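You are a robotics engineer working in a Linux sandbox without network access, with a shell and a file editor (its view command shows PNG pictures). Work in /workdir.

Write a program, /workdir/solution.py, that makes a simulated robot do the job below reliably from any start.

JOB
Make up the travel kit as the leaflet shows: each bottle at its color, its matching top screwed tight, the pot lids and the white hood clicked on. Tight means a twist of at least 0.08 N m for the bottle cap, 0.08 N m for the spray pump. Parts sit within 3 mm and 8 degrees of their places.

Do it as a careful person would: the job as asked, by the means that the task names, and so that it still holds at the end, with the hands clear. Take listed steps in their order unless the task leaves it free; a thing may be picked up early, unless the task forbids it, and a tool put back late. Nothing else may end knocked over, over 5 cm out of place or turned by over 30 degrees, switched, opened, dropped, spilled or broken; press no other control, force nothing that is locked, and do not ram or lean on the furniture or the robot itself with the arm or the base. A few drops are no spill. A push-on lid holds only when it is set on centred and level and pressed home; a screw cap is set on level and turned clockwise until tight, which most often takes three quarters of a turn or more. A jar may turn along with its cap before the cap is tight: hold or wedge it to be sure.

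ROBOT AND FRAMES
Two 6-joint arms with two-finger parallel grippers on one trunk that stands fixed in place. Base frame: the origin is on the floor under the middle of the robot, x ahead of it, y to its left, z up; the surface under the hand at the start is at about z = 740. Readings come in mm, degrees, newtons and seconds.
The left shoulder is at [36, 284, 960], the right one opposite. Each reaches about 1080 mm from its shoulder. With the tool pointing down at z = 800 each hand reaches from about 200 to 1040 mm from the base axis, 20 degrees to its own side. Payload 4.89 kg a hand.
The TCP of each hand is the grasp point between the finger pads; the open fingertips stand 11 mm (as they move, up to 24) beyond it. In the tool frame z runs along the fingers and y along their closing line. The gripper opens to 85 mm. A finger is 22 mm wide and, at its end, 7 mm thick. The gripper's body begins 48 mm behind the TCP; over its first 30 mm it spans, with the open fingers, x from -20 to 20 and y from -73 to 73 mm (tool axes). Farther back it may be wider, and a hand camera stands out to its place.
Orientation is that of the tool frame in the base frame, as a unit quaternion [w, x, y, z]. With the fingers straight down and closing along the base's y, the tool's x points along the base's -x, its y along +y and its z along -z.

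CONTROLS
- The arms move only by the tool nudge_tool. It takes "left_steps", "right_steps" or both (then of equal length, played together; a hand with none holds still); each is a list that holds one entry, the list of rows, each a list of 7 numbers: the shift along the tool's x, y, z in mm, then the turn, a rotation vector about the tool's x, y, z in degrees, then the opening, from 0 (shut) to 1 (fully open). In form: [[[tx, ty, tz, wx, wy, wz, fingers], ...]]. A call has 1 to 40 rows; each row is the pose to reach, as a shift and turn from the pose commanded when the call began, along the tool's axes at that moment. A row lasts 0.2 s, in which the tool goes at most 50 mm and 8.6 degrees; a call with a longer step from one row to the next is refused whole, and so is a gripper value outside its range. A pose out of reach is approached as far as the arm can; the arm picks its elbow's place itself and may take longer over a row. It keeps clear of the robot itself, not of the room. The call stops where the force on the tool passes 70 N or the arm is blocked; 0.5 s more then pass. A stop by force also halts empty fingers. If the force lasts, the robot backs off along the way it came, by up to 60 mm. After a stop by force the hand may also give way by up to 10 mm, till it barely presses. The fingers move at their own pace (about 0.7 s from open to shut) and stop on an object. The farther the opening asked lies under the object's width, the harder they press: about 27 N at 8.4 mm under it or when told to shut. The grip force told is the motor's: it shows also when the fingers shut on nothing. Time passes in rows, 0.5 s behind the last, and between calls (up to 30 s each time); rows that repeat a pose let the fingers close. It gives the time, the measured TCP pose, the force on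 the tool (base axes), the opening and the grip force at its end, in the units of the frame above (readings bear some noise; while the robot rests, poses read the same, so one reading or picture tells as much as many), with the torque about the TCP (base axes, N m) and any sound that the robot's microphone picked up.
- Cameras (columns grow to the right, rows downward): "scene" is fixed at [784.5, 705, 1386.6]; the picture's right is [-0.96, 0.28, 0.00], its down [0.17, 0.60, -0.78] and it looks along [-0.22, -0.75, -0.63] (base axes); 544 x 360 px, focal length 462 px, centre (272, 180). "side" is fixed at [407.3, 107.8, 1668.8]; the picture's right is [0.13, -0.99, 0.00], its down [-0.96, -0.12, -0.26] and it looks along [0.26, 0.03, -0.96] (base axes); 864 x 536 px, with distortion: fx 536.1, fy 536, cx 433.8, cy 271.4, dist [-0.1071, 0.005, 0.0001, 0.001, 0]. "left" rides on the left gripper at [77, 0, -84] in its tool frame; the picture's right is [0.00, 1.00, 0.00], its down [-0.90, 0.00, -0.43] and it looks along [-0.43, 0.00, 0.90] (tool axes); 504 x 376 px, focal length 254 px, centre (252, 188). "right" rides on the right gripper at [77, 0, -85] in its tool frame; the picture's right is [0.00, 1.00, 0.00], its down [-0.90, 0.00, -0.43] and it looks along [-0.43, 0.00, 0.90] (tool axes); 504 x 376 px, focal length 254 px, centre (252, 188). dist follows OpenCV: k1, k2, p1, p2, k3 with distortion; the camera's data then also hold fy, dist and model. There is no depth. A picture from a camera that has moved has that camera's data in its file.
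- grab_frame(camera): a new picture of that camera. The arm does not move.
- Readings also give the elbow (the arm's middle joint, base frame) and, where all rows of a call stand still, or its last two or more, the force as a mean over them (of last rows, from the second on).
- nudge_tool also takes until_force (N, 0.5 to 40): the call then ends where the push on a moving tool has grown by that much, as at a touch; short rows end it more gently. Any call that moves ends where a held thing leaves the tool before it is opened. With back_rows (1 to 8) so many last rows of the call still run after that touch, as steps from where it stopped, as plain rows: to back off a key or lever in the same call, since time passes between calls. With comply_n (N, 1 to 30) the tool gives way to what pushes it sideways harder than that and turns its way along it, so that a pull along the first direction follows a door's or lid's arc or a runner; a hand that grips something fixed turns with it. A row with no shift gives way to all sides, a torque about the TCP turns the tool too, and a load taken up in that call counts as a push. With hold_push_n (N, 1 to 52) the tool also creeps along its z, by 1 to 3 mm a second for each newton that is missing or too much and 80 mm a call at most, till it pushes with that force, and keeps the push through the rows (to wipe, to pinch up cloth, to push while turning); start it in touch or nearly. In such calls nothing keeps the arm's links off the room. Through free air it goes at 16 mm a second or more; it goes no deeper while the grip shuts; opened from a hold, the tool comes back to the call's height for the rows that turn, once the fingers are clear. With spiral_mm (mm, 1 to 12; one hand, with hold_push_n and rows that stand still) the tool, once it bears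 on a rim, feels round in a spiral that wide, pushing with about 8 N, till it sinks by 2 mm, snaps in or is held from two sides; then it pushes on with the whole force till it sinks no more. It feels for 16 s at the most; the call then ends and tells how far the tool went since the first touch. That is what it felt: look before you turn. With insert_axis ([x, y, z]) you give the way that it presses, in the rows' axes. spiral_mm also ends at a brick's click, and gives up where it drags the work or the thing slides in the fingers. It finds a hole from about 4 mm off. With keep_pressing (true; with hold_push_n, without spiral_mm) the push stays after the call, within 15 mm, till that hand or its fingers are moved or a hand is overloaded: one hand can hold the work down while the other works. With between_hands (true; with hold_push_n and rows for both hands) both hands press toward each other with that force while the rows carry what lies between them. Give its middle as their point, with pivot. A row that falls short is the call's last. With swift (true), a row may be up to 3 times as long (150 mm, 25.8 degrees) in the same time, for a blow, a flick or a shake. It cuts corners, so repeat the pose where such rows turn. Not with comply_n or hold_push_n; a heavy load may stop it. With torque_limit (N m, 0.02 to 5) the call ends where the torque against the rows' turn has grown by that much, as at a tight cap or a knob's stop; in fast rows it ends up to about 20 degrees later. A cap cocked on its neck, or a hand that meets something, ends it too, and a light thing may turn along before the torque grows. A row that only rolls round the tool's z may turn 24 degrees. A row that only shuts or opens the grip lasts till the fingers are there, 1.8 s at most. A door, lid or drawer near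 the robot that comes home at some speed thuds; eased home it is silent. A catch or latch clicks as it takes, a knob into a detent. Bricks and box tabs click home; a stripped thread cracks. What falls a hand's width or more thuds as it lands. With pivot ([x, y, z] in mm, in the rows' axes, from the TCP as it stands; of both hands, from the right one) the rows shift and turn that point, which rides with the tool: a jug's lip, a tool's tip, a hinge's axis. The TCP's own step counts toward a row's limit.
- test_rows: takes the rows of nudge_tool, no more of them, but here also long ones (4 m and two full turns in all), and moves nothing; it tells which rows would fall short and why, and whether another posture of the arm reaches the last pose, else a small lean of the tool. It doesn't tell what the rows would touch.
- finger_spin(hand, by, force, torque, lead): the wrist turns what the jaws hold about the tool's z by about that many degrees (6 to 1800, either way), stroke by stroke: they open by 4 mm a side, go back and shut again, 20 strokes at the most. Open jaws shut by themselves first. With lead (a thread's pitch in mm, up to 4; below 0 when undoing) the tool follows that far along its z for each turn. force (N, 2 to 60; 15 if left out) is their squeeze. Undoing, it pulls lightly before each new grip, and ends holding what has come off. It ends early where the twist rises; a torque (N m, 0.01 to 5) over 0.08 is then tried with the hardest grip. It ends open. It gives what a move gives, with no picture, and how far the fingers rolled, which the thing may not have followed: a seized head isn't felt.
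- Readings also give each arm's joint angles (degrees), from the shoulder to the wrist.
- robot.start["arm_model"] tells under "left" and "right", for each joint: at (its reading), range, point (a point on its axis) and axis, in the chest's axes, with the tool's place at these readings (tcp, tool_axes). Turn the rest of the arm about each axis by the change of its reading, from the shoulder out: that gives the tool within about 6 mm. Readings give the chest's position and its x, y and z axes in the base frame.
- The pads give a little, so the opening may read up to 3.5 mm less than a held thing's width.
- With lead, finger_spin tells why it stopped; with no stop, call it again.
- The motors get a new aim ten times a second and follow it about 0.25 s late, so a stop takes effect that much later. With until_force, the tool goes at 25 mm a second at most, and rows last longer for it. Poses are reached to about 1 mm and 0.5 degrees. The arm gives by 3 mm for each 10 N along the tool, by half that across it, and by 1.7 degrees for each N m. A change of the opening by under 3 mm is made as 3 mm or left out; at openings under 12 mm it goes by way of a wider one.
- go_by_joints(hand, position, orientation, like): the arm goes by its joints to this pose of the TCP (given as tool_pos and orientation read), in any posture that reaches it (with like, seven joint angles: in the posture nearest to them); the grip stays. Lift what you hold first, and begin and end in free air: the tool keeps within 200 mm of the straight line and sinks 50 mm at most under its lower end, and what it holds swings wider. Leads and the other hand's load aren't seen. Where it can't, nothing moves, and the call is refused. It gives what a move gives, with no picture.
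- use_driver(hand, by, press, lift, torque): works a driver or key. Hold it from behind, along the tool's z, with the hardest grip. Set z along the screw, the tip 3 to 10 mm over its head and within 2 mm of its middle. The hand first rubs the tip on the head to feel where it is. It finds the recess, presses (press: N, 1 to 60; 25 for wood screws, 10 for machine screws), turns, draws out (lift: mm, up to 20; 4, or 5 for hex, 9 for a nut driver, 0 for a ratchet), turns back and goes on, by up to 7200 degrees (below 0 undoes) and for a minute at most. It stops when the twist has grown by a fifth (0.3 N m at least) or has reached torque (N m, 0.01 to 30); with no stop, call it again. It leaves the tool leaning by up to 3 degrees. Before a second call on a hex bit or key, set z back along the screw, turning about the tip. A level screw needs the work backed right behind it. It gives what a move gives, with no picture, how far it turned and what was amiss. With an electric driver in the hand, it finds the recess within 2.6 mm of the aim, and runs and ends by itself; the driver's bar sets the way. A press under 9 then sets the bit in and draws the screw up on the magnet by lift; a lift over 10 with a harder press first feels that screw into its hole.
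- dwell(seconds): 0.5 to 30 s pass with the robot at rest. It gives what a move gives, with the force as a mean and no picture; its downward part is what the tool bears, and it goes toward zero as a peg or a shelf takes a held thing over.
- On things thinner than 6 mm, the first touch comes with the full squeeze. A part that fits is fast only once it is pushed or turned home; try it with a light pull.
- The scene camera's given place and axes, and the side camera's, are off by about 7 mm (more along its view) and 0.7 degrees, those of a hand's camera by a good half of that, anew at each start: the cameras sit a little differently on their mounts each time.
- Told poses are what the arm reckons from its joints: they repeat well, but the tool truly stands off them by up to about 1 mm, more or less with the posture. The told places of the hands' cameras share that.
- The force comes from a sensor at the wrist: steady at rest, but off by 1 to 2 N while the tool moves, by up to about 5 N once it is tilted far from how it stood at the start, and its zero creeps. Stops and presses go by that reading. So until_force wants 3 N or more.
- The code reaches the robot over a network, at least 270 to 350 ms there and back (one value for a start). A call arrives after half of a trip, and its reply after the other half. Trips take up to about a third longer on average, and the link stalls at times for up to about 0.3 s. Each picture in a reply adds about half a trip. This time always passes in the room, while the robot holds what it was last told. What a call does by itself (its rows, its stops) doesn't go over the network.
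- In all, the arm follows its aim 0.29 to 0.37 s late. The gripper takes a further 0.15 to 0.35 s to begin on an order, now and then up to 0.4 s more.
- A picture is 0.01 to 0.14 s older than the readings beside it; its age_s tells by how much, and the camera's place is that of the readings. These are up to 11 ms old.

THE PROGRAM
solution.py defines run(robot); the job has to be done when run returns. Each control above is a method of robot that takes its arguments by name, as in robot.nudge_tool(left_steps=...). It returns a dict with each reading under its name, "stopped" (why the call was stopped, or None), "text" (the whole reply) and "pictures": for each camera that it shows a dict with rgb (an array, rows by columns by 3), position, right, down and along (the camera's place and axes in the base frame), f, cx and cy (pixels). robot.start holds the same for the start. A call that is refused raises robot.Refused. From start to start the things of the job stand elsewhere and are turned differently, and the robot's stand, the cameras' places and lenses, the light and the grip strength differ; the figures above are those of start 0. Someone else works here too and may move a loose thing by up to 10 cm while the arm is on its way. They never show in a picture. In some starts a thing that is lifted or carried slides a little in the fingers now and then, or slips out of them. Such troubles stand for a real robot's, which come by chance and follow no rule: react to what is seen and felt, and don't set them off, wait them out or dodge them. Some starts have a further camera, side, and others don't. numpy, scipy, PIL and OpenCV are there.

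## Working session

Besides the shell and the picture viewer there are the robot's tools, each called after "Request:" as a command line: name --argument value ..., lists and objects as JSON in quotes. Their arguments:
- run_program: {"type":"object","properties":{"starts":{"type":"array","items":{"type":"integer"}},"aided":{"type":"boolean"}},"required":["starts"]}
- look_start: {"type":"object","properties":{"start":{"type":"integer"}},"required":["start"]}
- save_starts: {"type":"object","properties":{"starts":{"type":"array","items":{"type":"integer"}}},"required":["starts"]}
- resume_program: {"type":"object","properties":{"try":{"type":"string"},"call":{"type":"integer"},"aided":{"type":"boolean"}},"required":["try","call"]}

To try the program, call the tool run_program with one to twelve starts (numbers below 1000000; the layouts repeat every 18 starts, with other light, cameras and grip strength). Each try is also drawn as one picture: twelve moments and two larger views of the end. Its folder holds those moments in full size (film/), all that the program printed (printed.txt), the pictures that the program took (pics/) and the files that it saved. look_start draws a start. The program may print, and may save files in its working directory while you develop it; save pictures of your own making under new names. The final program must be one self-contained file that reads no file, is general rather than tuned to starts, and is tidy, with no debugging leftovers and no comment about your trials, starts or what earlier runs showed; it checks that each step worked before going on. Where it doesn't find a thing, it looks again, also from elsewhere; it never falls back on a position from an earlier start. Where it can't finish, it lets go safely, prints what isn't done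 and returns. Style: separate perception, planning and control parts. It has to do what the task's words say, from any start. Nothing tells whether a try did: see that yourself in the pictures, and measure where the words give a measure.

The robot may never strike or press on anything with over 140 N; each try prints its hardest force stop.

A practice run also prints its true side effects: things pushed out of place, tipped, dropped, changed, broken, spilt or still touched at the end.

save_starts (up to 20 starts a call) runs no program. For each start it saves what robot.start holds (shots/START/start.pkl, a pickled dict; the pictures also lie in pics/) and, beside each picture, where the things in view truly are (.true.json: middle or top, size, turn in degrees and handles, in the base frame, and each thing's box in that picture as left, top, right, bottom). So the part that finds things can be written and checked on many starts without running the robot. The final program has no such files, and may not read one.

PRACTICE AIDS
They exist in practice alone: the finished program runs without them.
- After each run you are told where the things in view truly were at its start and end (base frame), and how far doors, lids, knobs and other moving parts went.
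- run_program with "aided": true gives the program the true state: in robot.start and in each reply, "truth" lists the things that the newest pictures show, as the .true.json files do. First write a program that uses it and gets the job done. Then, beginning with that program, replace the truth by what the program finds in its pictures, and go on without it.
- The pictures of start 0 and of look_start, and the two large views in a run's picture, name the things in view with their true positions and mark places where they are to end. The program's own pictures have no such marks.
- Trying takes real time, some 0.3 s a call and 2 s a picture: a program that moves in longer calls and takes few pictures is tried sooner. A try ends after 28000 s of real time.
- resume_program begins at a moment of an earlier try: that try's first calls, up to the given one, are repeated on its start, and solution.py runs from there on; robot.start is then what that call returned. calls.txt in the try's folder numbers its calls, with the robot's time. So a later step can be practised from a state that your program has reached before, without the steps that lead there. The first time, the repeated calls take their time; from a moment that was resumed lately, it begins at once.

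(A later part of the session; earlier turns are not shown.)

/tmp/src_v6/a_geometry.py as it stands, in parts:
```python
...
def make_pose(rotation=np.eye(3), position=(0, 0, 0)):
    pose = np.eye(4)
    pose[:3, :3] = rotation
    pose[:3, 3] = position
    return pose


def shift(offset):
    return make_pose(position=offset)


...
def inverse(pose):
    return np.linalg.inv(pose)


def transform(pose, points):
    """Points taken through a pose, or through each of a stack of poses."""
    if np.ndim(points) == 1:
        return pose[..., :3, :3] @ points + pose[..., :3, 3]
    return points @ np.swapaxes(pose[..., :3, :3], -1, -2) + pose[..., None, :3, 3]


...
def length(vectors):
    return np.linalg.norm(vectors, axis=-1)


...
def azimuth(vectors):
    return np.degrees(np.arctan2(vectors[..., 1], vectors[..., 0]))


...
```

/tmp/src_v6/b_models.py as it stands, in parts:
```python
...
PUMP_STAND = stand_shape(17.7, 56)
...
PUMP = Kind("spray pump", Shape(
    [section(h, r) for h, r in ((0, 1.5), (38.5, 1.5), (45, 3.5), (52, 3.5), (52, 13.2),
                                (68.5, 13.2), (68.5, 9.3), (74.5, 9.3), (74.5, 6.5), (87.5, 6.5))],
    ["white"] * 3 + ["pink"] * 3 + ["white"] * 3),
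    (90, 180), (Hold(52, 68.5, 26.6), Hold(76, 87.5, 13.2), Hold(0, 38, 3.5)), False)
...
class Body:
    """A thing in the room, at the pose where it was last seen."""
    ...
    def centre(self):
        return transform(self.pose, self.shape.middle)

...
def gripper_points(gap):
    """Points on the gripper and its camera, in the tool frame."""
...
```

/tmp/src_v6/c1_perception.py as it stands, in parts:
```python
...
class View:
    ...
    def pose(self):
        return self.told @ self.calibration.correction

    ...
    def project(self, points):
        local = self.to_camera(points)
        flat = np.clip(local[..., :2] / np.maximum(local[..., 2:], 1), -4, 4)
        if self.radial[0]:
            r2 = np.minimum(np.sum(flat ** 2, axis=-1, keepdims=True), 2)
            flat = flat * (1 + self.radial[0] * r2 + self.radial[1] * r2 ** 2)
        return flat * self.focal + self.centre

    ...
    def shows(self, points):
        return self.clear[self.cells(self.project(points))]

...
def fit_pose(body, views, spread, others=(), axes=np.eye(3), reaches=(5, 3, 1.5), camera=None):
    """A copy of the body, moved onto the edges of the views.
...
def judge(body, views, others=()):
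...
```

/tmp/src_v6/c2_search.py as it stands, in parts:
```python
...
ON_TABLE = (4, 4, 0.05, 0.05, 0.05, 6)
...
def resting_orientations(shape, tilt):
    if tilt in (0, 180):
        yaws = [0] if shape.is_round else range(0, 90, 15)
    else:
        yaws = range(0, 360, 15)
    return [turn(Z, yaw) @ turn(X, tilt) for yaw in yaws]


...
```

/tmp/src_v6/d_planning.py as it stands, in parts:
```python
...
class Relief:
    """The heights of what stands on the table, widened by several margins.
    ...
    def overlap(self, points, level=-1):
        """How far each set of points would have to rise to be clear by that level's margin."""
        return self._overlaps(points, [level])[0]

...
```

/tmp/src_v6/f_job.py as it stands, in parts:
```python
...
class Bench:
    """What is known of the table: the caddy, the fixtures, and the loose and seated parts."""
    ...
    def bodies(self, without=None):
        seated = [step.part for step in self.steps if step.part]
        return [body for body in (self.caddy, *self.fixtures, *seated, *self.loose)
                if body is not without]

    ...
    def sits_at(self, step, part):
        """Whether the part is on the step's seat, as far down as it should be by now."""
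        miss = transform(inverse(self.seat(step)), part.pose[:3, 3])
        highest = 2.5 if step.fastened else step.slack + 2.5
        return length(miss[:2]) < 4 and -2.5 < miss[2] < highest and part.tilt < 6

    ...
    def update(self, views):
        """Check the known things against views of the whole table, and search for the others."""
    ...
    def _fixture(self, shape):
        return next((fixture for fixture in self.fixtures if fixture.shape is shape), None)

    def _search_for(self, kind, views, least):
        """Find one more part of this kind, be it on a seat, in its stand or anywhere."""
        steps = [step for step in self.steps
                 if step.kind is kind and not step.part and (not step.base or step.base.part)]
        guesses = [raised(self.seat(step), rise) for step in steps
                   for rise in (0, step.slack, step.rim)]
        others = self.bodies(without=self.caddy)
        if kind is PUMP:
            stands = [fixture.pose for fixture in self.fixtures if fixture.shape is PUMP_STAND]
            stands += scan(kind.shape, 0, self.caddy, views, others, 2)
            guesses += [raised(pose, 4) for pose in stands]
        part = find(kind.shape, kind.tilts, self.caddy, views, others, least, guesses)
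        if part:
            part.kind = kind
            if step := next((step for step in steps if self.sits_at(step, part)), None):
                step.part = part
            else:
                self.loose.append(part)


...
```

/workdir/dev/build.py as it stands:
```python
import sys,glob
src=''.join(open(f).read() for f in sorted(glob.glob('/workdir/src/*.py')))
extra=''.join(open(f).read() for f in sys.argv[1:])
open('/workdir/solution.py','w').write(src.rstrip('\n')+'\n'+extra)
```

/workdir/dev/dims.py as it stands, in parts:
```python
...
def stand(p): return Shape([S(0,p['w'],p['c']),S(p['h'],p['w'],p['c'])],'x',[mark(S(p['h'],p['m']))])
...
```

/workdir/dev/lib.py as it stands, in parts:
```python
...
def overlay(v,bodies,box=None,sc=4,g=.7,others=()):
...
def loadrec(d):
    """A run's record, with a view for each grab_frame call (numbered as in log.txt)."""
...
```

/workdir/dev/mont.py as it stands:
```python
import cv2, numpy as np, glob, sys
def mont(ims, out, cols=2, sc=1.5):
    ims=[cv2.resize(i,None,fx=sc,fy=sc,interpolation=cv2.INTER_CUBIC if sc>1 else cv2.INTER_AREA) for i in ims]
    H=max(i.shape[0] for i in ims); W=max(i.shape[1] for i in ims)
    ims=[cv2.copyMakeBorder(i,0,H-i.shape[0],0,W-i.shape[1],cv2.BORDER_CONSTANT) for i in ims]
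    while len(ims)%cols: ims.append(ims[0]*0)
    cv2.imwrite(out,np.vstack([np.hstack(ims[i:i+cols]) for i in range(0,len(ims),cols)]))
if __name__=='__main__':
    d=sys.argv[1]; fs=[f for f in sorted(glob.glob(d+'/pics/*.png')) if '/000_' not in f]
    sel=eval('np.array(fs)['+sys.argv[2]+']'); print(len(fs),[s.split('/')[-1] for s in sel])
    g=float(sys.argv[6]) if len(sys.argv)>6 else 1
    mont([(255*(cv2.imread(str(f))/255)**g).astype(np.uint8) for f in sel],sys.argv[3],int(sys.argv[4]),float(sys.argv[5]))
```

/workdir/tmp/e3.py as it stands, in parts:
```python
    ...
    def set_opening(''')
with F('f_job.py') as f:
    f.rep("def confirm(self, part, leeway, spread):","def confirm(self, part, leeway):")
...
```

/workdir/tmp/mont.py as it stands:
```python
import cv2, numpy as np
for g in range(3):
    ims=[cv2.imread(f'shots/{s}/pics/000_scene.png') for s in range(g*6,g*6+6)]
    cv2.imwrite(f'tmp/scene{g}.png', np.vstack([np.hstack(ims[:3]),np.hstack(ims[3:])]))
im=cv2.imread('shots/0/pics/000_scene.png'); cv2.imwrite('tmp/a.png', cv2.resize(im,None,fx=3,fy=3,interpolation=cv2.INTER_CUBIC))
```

```bash
cd /workdir; grep -n -B12 -A8 "met something" runs/033_start147/log.txt | cut -c1-260; grep -n "^\[.*survey" runs/033_start147/log.txt | cut -c1-600
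```

```text
96-[185 544]   track pink bottle True e0.60 c0.96 s0.8 d [-0.3 -1.   0. ] err [-0.2 -0.6  0.2] tilt 0
97-[188 555]   feel 4 True above goal [ 0.9 -0.2 11. ] F [0.5 0.7 1.4]
98-[192 560]   track spray pump confirm e0.56 c0.95 s0.6 d [-0.4  0.7  0. ] err [ 0.4 -0.9 -0.6] tilt 0
99-[194 565]   feel 5 False above goal [ 0.   0.3 -0.1] F [0.  0.  0.2]
100-[195 565]   track spray pump confirm e0.63 c0.94 s0.6 d [-0.1  0.   0. ] err [ 0.2 -0.9 -0.6] tilt 0
101-[196 567]   grip True 26.8 29.4
102-[197 569]   feel 4 True above goal [0.1 0.2 2.6] F [0.1 0.2 0.9]
103-[198 629]     finger_spin ['fingers rolled: 716.0', 'strokes: 7', 'stopped: the twist at the wrist rose to the torque asked for']
104-[201 632]   track spray pump confirm e0.54 c0.91 s0.6 d [-0.4  0.6  0. ] err [-0.4 -0.1  0.2] tilt 0
105-[201 632] PLAN hood 0.1s direct cost 1.9 arm 0 w 24 open 39 lean/yaw [(0, -148), (0, 130)] tip [0.  0.  4.5]
106-[203 638]   track hood confirm e0.72 c0.96 s1.0 d [-0.4  0.1  0. ] err [-0.3 -0.3 -0. ] tilt 0
107-[205 645]   feel 5 True above goal [ 0.1 -0.3  4.5] F [0.1 0.2 0.8]
108:[205 645] SETBACK the hand met something beside the hood
109-[218 667] survey 0s 6 3 funnel [-291.  -97.   22.] t0 0.74; pot lid [146. -98.   6.] t0 0.81; pot lid [  46. -118.    6.] t0 0.81; pot [ -45. -116.   13.] t0 0.72; pot [ -61. -180.   13.] t0 0.73; hood [160. -11.  12.] t0 0.72 MISSING []
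110-[218 667] inspect teal cap [-0.7 -0.6  0.3] 0.56 s4.0; yellow cap [-0.2 -0.6  0.6] 0.60 s3.8; spray pump [-0.2 -0.8  0.6] 0.52 s2.0
111-[218 667] PLAN hood 0.1s direct cost 1.9 arm 0 w 24 open 39 lean/yaw [(0, -87), (0, 130)] tip [0.  0.  6.5]
112-[221 678]   track hood confirm e0.50 c0.98 s1.0 d [0.5 0.4 0. ] err [ 0.3 -0.   0. ] tilt 0
113-[223 683]   feel 5 False above goal [ 0.5 -0.5  0.1] F [-0.4  0.   0.3]
114-[224 683]   track hood confirm e0.60 c0.88 s1.0 d [-0.2  0.1  0. ] err [0.1 0.1 0. ] tilt 0
115-[225 685]   grip True 24.0 29.7
116-[226 685]   track hood True e0.63 c0.81 s0.5 d [-0.1  1.1  0. ] err [-0.3  0.5  0. ] tilt 0
7:[55 123] survey 6s 6 2 teal bottle [-211.   49.   39.] t0 0.61; yellow bottle [-142. -111.   39.] t0 0.64; pink bottle [-130.   16.   39.] t0 0.59; spray pump [198.  51.  48.] t0 0.54; funnel [-291.  -96.   22.] t0 0.71; pot lid [146. -99.   6.] t0 0.79; pot lid [  45. -118.    6.] t0 0.79; teal cap [  25. -176.    8.] t0 0.81; yellow cap [123.  41.   8.] t0 0.84; pot [ -45. -116.   13.] t0 0.71; pot [ -62. -180.   13.] t0 0.70; hood [160. -13.  12.] t0 0.72 MISSING []
8:[71 172] survey 0s 12 2 teal bottle [-211.   49.   39.] t0 0.62; yellow bottle [-142. -111.   39.] t0 0.64; pink bottle [-130.   16.   39.] t0 0.60; spray pump [198.  51.  48.] t0 0.58; funnel [-291.  -96.   22.] t0 0.71; pot lid [146. -99.   6.] t0 0.80; pot lid [  45. -118.    6.] t0 0.77; teal cap [  25. -175.    8.] t0 0.78; yellow cap [123.  42.   8.] t0 0.82; pot [ -45. -116.   13.] t0 0.70; pot [ -62. -180.   13.] t0 0.67; hood [160. -13.  12.] t0 0.69 MISSING []
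9:[71 172] survey 0s 12 2 teal bottle [-211.   49.   39.] t0 0.62; yellow bottle [-142. -111.   39.] t0 0.64; pink bottle [-130.   16.   39.] t0 0.60; spray pump [198.  51.  48.] t0 0.58; funnel [-291.  -96.   22.] t0 0.71; pot lid [146. -99.   6.] t0 0.80; pot lid [  45. -118.    6.] t0 0.77; teal cap [  25. -175.    8.] t0 0.78; yellow cap [123.  42.   8.] t0 0.82; pot [ -45. -116.   13.] t0 0.70; pot [ -62. -180.   13.] t0 0.67; hood [160. -13.  12.] t0 0.69 MISSING []
109:[218 667] survey 0s 6 3 funnel [-291.  -97.   22.] t0 0.74; pot lid [146. -98.   6.] t0 0.81; pot lid [  46. -118.    6.] t0 0.81; pot [ -45. -116.   13.] t0 0.72; pot [ -61. -180.   13.] t0 0.73; hood [160. -11.  12.] t0 0.72 MISSING []
```

```bash
cd /workdir; cat dev/lib.py; grep -l "met something" runs/03*/log.txt
```

```text
import sys,glob,pickle,time
sys.path.insert(0,'/workdir/dev')
exec(compile(''.join(open(f).read() for f in sorted(glob.glob('/workdir/src/*.py'))),'ALL','exec'))
from mont import mont
np.set_printoptions(suppress=True,precision=2,linewidth=200)
def load(n):
    d=pickle.load(open(glob.glob(f'/workdir/runs/01[01]_start{n}/data.pkl')[0],'rb'))
    mounts={'left':Calibration(),'right':Calibration()}; V=[]
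    T={}
    for v in d['views']:
        w=View(v['picture'],mounts[v['side']],v['tool'],v['gap']); w.side=v['side']; w.tag=v['tag']; V.append(w)
        for t in v['truth']: T[(t['name'],tuple(t['centre']))]=t
    return d['start'],V,mounts,list(T.values())
STARTS=[18,19,20,21,23,24,25,26,27,28,29]
def true_caddy(T):
    c=[t for t in T if t['name']=='kit caddy'][0]; return Body(CADDY,shift((*c['centre'][:2],740))@turn(Z,c['yaw']))
NAMES={'square shampoo bottle':[BOTTLES['teal']],'square lotion bottle':[BOTTLES['yellow']],'square spray bottle':[BOTTLES['pink']],'little pot':[POT],'little funnel':[FUNNEL],'bottle cap':list(CAPS.values()),'spray pump':[PUMP],'pump hood':[HOOD],'pot lid':[LID]}
def true_body(t,k=None):
    k=k or NAMES[t['name']][0]
    return Body(k.shape,shift(t['centre'])@turn(Z,t['yaw'])@turn(X,-t['tilt'])@shift(-k.shape.middle),k)
def overlay(v,bodies,box=None,sc=4,g=.7,others=()):
    im=cv2.resize((255*(np.clip(v.rgb[...,::-1],0,255)/255)**g).astype(np.uint8),None,fx=sc,fy=sc,interpolation=cv2.INTER_CUBIC)
    for b in bodies:
        t=Trace(b,v,[o for o in list(bodies)+list(others) if o is not b],1.5)
        for q,w in zip(t.pixels,t.weights): cv2.circle(im,tuple(((q+.5)*sc-.5).round().astype(int).tolist()),1,(0,255,0) if w>.5 else (0,0,255),-1)
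    if box is not None:
        c=v.project(box[0]); r=int(box[1]*v.focal/length(box[0]-v.pose[:3,3])*sc)
        im=cv2.getRectSubPix(im,(2*r,2*r),tuple(((c+.5)*sc).tolist())); im=cv2.resize(im,(box[2],box[2]),interpolation=cv2.INTER_AREA)
    return im
def loadcal(n):
    st,V,M,T=load(n); C=pickle.load(open('/workdir/tmp/cal.pkl','rb'))
    for h in M: M[h].correction=C[n,h][0]; M[h].grey=caddy_grey(Body(CADDY,C[n,h][1]),[v for v in V if v.side==h and v.tag=='cal'])
    return st,V,M,T,{h:Body(CADDY,C[n,h][1]) for h in M}
def loadrec(d):
    """A run's record, with a view for each grab_frame call (numbered as in log.txt)."""
    import re
    st,rec=pickle.load(open(f'/workdir/runs/{d}/rec.pkl','rb'))[:2]
    cal={'left':Calibration(),'right':Calibration()}
    try:
        c=pickle.load(open(f'/workdir/runs/{d}/cal.pkl','rb'))
        for h in cal: cal[h].correction,cal[h].grey=c[h]
        caddy=Body(CADDY,c['caddy'])
    except FileNotFoundError: caddy=None
    V={}
    for i,(k,kw,o) in enumerate(rec):
        if k=='grab_frame' and kw['camera'] in cal:
            h=kw['camera']; p=o if f'{h}_tool_pos' in o else next((r[2] for r in rec[i::-1] if f'{h}_tool_pos' in r[2]),st)
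            w,x,y,z=p[f'{h}_orientation']; tool=make_pose(Rotation.from_quat([x,y,z,w]).as_matrix(),p[f'{h}_tool_pos'])
            v=View(o['pictures'][h],cal[h],tool,p[f'{h}_finger_gap']); v.side=h; v.truth=o.get('truth'); V[i+1]=v
    if caddy is None:
        for h in cal:
            vs=[v for v in V.values() if v.side==h][:6]
            caddy=fit_pose(find_caddy(vs[:1]),vs,(8,8,8,.01,.01,3),camera=cal[h],reaches=(16,12,8,5,3,1.5))
            for v in vs: del v.clear
            cal[h].grey=caddy_grey(caddy,vs)
            for v in vs: v.colour_maps={}
    return st,rec,V,caddy
def truth_of(v,name,near=None):
    c=[t for t in v.truth if name in t['name']]
    return min(c,key=lambda t:length(np.array(t['centre'])-(v.tool[:3,3] if near is None else near)))
runs/030_start129/log.txt
runs/033_start147/log.txt
```

```bash
cd /workdir; export OMP_NUM_THREADS=1; cat > tmp/s147.py <<'E'
exec(open('/workdir/dev/lib.py').read())
st,rec,V,caddy=loadrec('033_start147')
keys=[k for k in V if 40<k<=71]; print(keys)
views=[V[k] for k in keys][-12:]
b=Bench(); b.caddy=caddy
b.update(views[:6]); print([(f.shape.height,transform(inverse(caddy.pose),f.centre)) for f in b.fixtures])
b.update(views); print([(f.shape.height,transform(inverse(caddy.pose),f.centre)) for f in b.fixtures])
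pump=[p for p in b.loose if p.kind is PUMP][0]
print(pump.pose[:3,3], caddy.pose[:3,3])
best=[]
for o in resting_orientations(PUMP_STAND,0):
    s=fit_pose(Body(PUMP_STAND,shift((*pump.pose[:2,3],caddy.pose[2,3]))@o),views,ON_TABLE,b.bodies())
    v=judge(s,views,b.bodies()); print(azimuth(s.pose[:3,0]),s.centre,v); best.append((v.score,s))
s=max(best,key=lambda p:p[0])[1]
ims=[overlay(v,[s,pump],(s.centre,60,300)) for v in views if v.shows(s.centre[None])[0]]
cv2.imwrite('/workdir/tmp/o.png',np.hstack(ims[:5]))
# the touch
for i in range(203,207):
    k,kw,o=rec[i-1]; print(i,k,o.get('stopped'),o.get('left_tool_pos'))
k,kw,o=rec[204]; w,x,y,z=o['left_orientation']; tool=make_pose(Rotation.from_quat([x,y,z,w]).as_matrix(),o['left_tool_pos'])
r=Relief(caddy.pose,[s]); print('overlap with the stand',r.overlap(transform(tool,gripper_points(39)),0))
E
python3 tmp/s147.py; grep -h "^\[.*survey" runs/03[123]*/log.txt | awk '{print $5,$6}' | sort | uniq -c
```

```text
[43, 45, 47, 49, 51, 53, 55, 57, 60, 63, 65, 68, 71]
[(np.float64(26.0), array([-302.67,   20.1 ,   13.03])), (np.float64(14.0), array([-205.13,  -34.1 ,    7.03]))]
[(np.float64(26.0), array([-302.67,   20.1 ,   13.03])), (np.float64(14.0), array([-205.13,  -34.1 ,    7.03]))]
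[ 543.65 -288.31  744.14] [ 647.87 -112.38  740.13]
3.0016605508110037 [ 544.81 -288.79  768.13] Verdict(edges=np.float64(0.12400102653581169), colour=np.float64(0.940707779793627), seen=np.float64(3.8339691250004124), evidence=np.float64(-74.96516197211625))
22.406921349104636 [ 544.09 -287.96  768.12] Verdict(edges=np.float64(0.19071485133169197), colour=np.float64(0.9528605720028281), seen=np.float64(3.9107227260278026), evidence=np.float64(-54.67895083579727))
45.02417753701584 [ 543.7  -288.2   768.13] Verdict(edges=np.float64(0.5626892007046319), colour=np.float64(0.978281523172672), seen=np.float64(3.920727816769708), evidence=np.float64(74.05022381627022))
45.19417890663587 [ 543.69 -288.21  768.13] Verdict(edges=np.float64(0.5634085107385952), colour=np.float64(0.9767799663511827), seen=np.float64(3.918615652020858), evidence=np.float64(74.22029255389647))
45.371345001563675 [ 543.68 -288.2   768.13] Verdict(edges=np.float64(0.5627276439602966), colour=np.float64(0.9751482766161683), seen=np.float64(3.918615652020858), evidence=np.float64(73.96482395198866))
59.61324449134819 [ 541.87 -285.6   768.12] Verdict(edges=np.float64(0.30265233999051705), colour=np.float64(0.9677375295523847), seen=np.float64(3.7917537567930304), evidence=np.float64(-15.695729810968627))
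203 grab_frame None None
204 nudge_tool None [526.3, -216.1, 867.5]
205 nudge_tool stopped in row 20 (left hand): the force on the tool changed by as much as was asked; the commanded pose now lies on the row's line, as far along as the tool got [525.8, -216.6, 773.3]
206 nudge_tool None [525.7, -216.0, 866.2]
overlap with the stand 1.507710081304026
      4 12 2
      6 12 3
      7 6 2
     47 6 3
```

```bash
cd /workdir; export OMP_NUM_THREADS=1; python3 - <<'E'
import sys; sys.path.insert(0,'/workdir/dev'); from ed import F
with F('f_job.py') as f:
    f.rep('''        if part:
            part.kind = kind
            if step := next((step for step in steps if self.sits_at(step, part)), None):
                step.part = part
            else:
                self.loose.append(part)
''','''        if not part:
            return
        part.kind = kind
        if step := next((step for step in steps if self.sits_at(step, part)), None):
            step.part = part
            return
        self.loose.append(part)
        if kind is PUMP and not self._fixture(PUMP_STAND):
            self._add_stand_under(part, views)

    def _add_stand_under(self, pump, views):
        """A pump that is upright with its tube just over the table can only be in its stand."""
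        rise, others = pump.pose[2, 3] - self.caddy.pose[2, 3], self.bodies()
        if pump.tilt < 10 and rise < 10:
            foot = shift(pump.pose[:3, 3] - Z * rise)
            stands = [fit_pose(Body(PUMP_STAND, foot @ orientation), views, ON_TABLE, others)
                      for orientation in resting_orientations(PUMP_STAND, 0)]
            self.fixtures.append(max(stands, key=lambda stand: judge(stand, views, others).edges))
''')
E
cat > tmp/s147b.py <<'E'
exec(open('/workdir/dev/lib.py').read())
import re
for d in sorted(glob.glob('/workdir/runs/03[123]_start*')):
    L=[l for l in open(d+'/log.txt') if ' survey ' in l]
    if not any(l.split()[5]=='2' for l in L): continue
    st,rec,V,caddy=loadrec(d.split('/')[-1])
    for l in L[:1]:
        n=int(l.split()[0][1:]); views=[V[k] for k in V if k<=n][-6:]
        b=Bench(); b.caddy=caddy; b.update(views)
        print(d[-12:],l.split()[4:6],b.all_found,[(f.shape.height,transform(inverse(caddy.pose),f.centre).round(),round(judge(f,views,b.bodies(f)).score,2)) for f in b.fixtures])
E
python3 tmp/s147b.py
```

```text
031_start138 ['6', '2'] True [(np.float64(26.0), array([-303.,   20.,   13.]), np.float64(0.74)), (np.float64(56.0), array([198.,  51.,  28.]), np.float64(0.79))]
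031_start140 ['6', '2'] True [(np.float64(26.0), array([-303.,   20.,   13.]), np.float64(0.79)), (np.float64(56.0), array([198.,  51.,  28.]), np.float64(0.72))]
032_start147 ['6', '2'] True [(np.float64(26.0), array([-303.,   20.,   13.]), np.float64(0.72)), (np.float64(14.0), array([-205.,  -34.,    7.]), np.float64(0.74)), (np.float64(56.0), array([198.,  50.,  28.]), np.float64(0.58))]
033_start147 ['6', '2'] True [(np.float64(26.0), array([-303.,   20.,   13.]), np.float64(0.72)), (np.float64(14.0), array([-205.,  -34.,    7.]), np.float64(0.8)), (np.float64(56.0), array([198.,  51.,  28.]), np.float64(0.56))]
033_start156 ['6', '2'] True [(np.float64(26.0), array([-302.,   20.,   13.]), np.float64(0.77)), (np.float64(56.0), array([198.,  51.,  28.]), np.float64(0.79))]
033_start158 ['6', '2'] True [(np.float64(26.0), array([-303.,   20.,   13.]), np.float64(0.82)), (np.float64(56.0), array([198.,  51.,  28.]), np.float64(0.71))]
```

```bash
cd /workdir; export OMP_NUM_THREADS=1; cat > tmp/s147c.py <<'E'
exec(open('/workdir/dev/lib.py').read())
ims=[]
for d in ['031_start138','031_start140','033_start156','033_start158']:
    st,rec,V,caddy=loadrec(d)
    l=[l for l in open(f'/workdir/runs/{d}/log.txt') if ' survey ' in l][0]
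    n=int(l.split()[0][1:]); views=[V[k] for k in V if k<=n][-6:]
    T={t['name']:t for v in views for t in v.truth}
    print(d,[(k,transform(inverse(caddy.pose),np.array(t['centre'])).round(),t['tilt']) for k,t in T.items() if 'funnel' in k or 'stand' in k])
    c=np.array(T['little funnel']['centre'])
    v=min(views,key=lambda v:length(v.project(c)-v.centre))
    ims.append(overlay(v,[],(c,70,300)))
cv2.imwrite('/workdir/tmp/o.png',np.hstack(ims))
E
python3 tmp/s147c.py
```

```text
031_start138 [('little funnel', array([-217.,  -54.,   22.]), 0)]
031_start140 [('little funnel', array([-205.,  -34.,   23.]), 0)]
033_start156 [('little funnel', array([-218.,  -55.,   23.]), 0)]
033_start158 [('little funnel', array([-205.,  -34.,   23.]), 0)]
```

View /workdir/tmp/o.png

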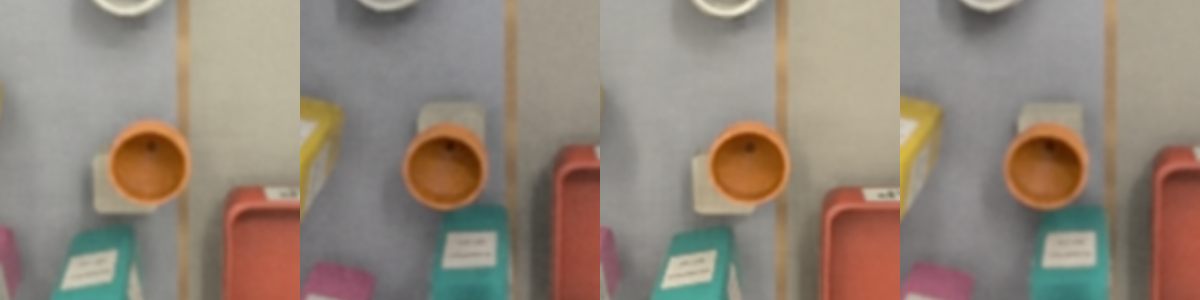

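```bash
cd /workdir; python3 dev/build.py; wc -l solution.py; awk 'length>100' solution.py; python3 -m pyflakes solution.py 2>&1 | head; python3 - <<'E'
import ast,re,collections
src=open('/workdir/solution.py').read(); t=ast.parse(src)
defs=set()
for n in ast.walk(t):
    if isinstance(n,(ast.FunctionDef,ast.ClassDef)): defs.add(n.name)
    if isinstance(n,ast.Name) and isinstance(n.ctx,ast.Store): defs.add(n.id)
    if isinstance(n,ast.Attribute) and isinstance(n.ctx,ast.Store): defs.add(n.attr)
    if isinstance(n,ast.arg): defs.add(n.arg)
print([d for d in defs if len(re.findall(r'\b'+re.escape(d)+r'\b',src))<2])
print(re.findall(r'.*(?:open\(|pickle|truth|TODO|debug|start \d).*',src))
E
```

```text
2123 solution.py
python3.13: No module named pyflakes
[]
[]
```

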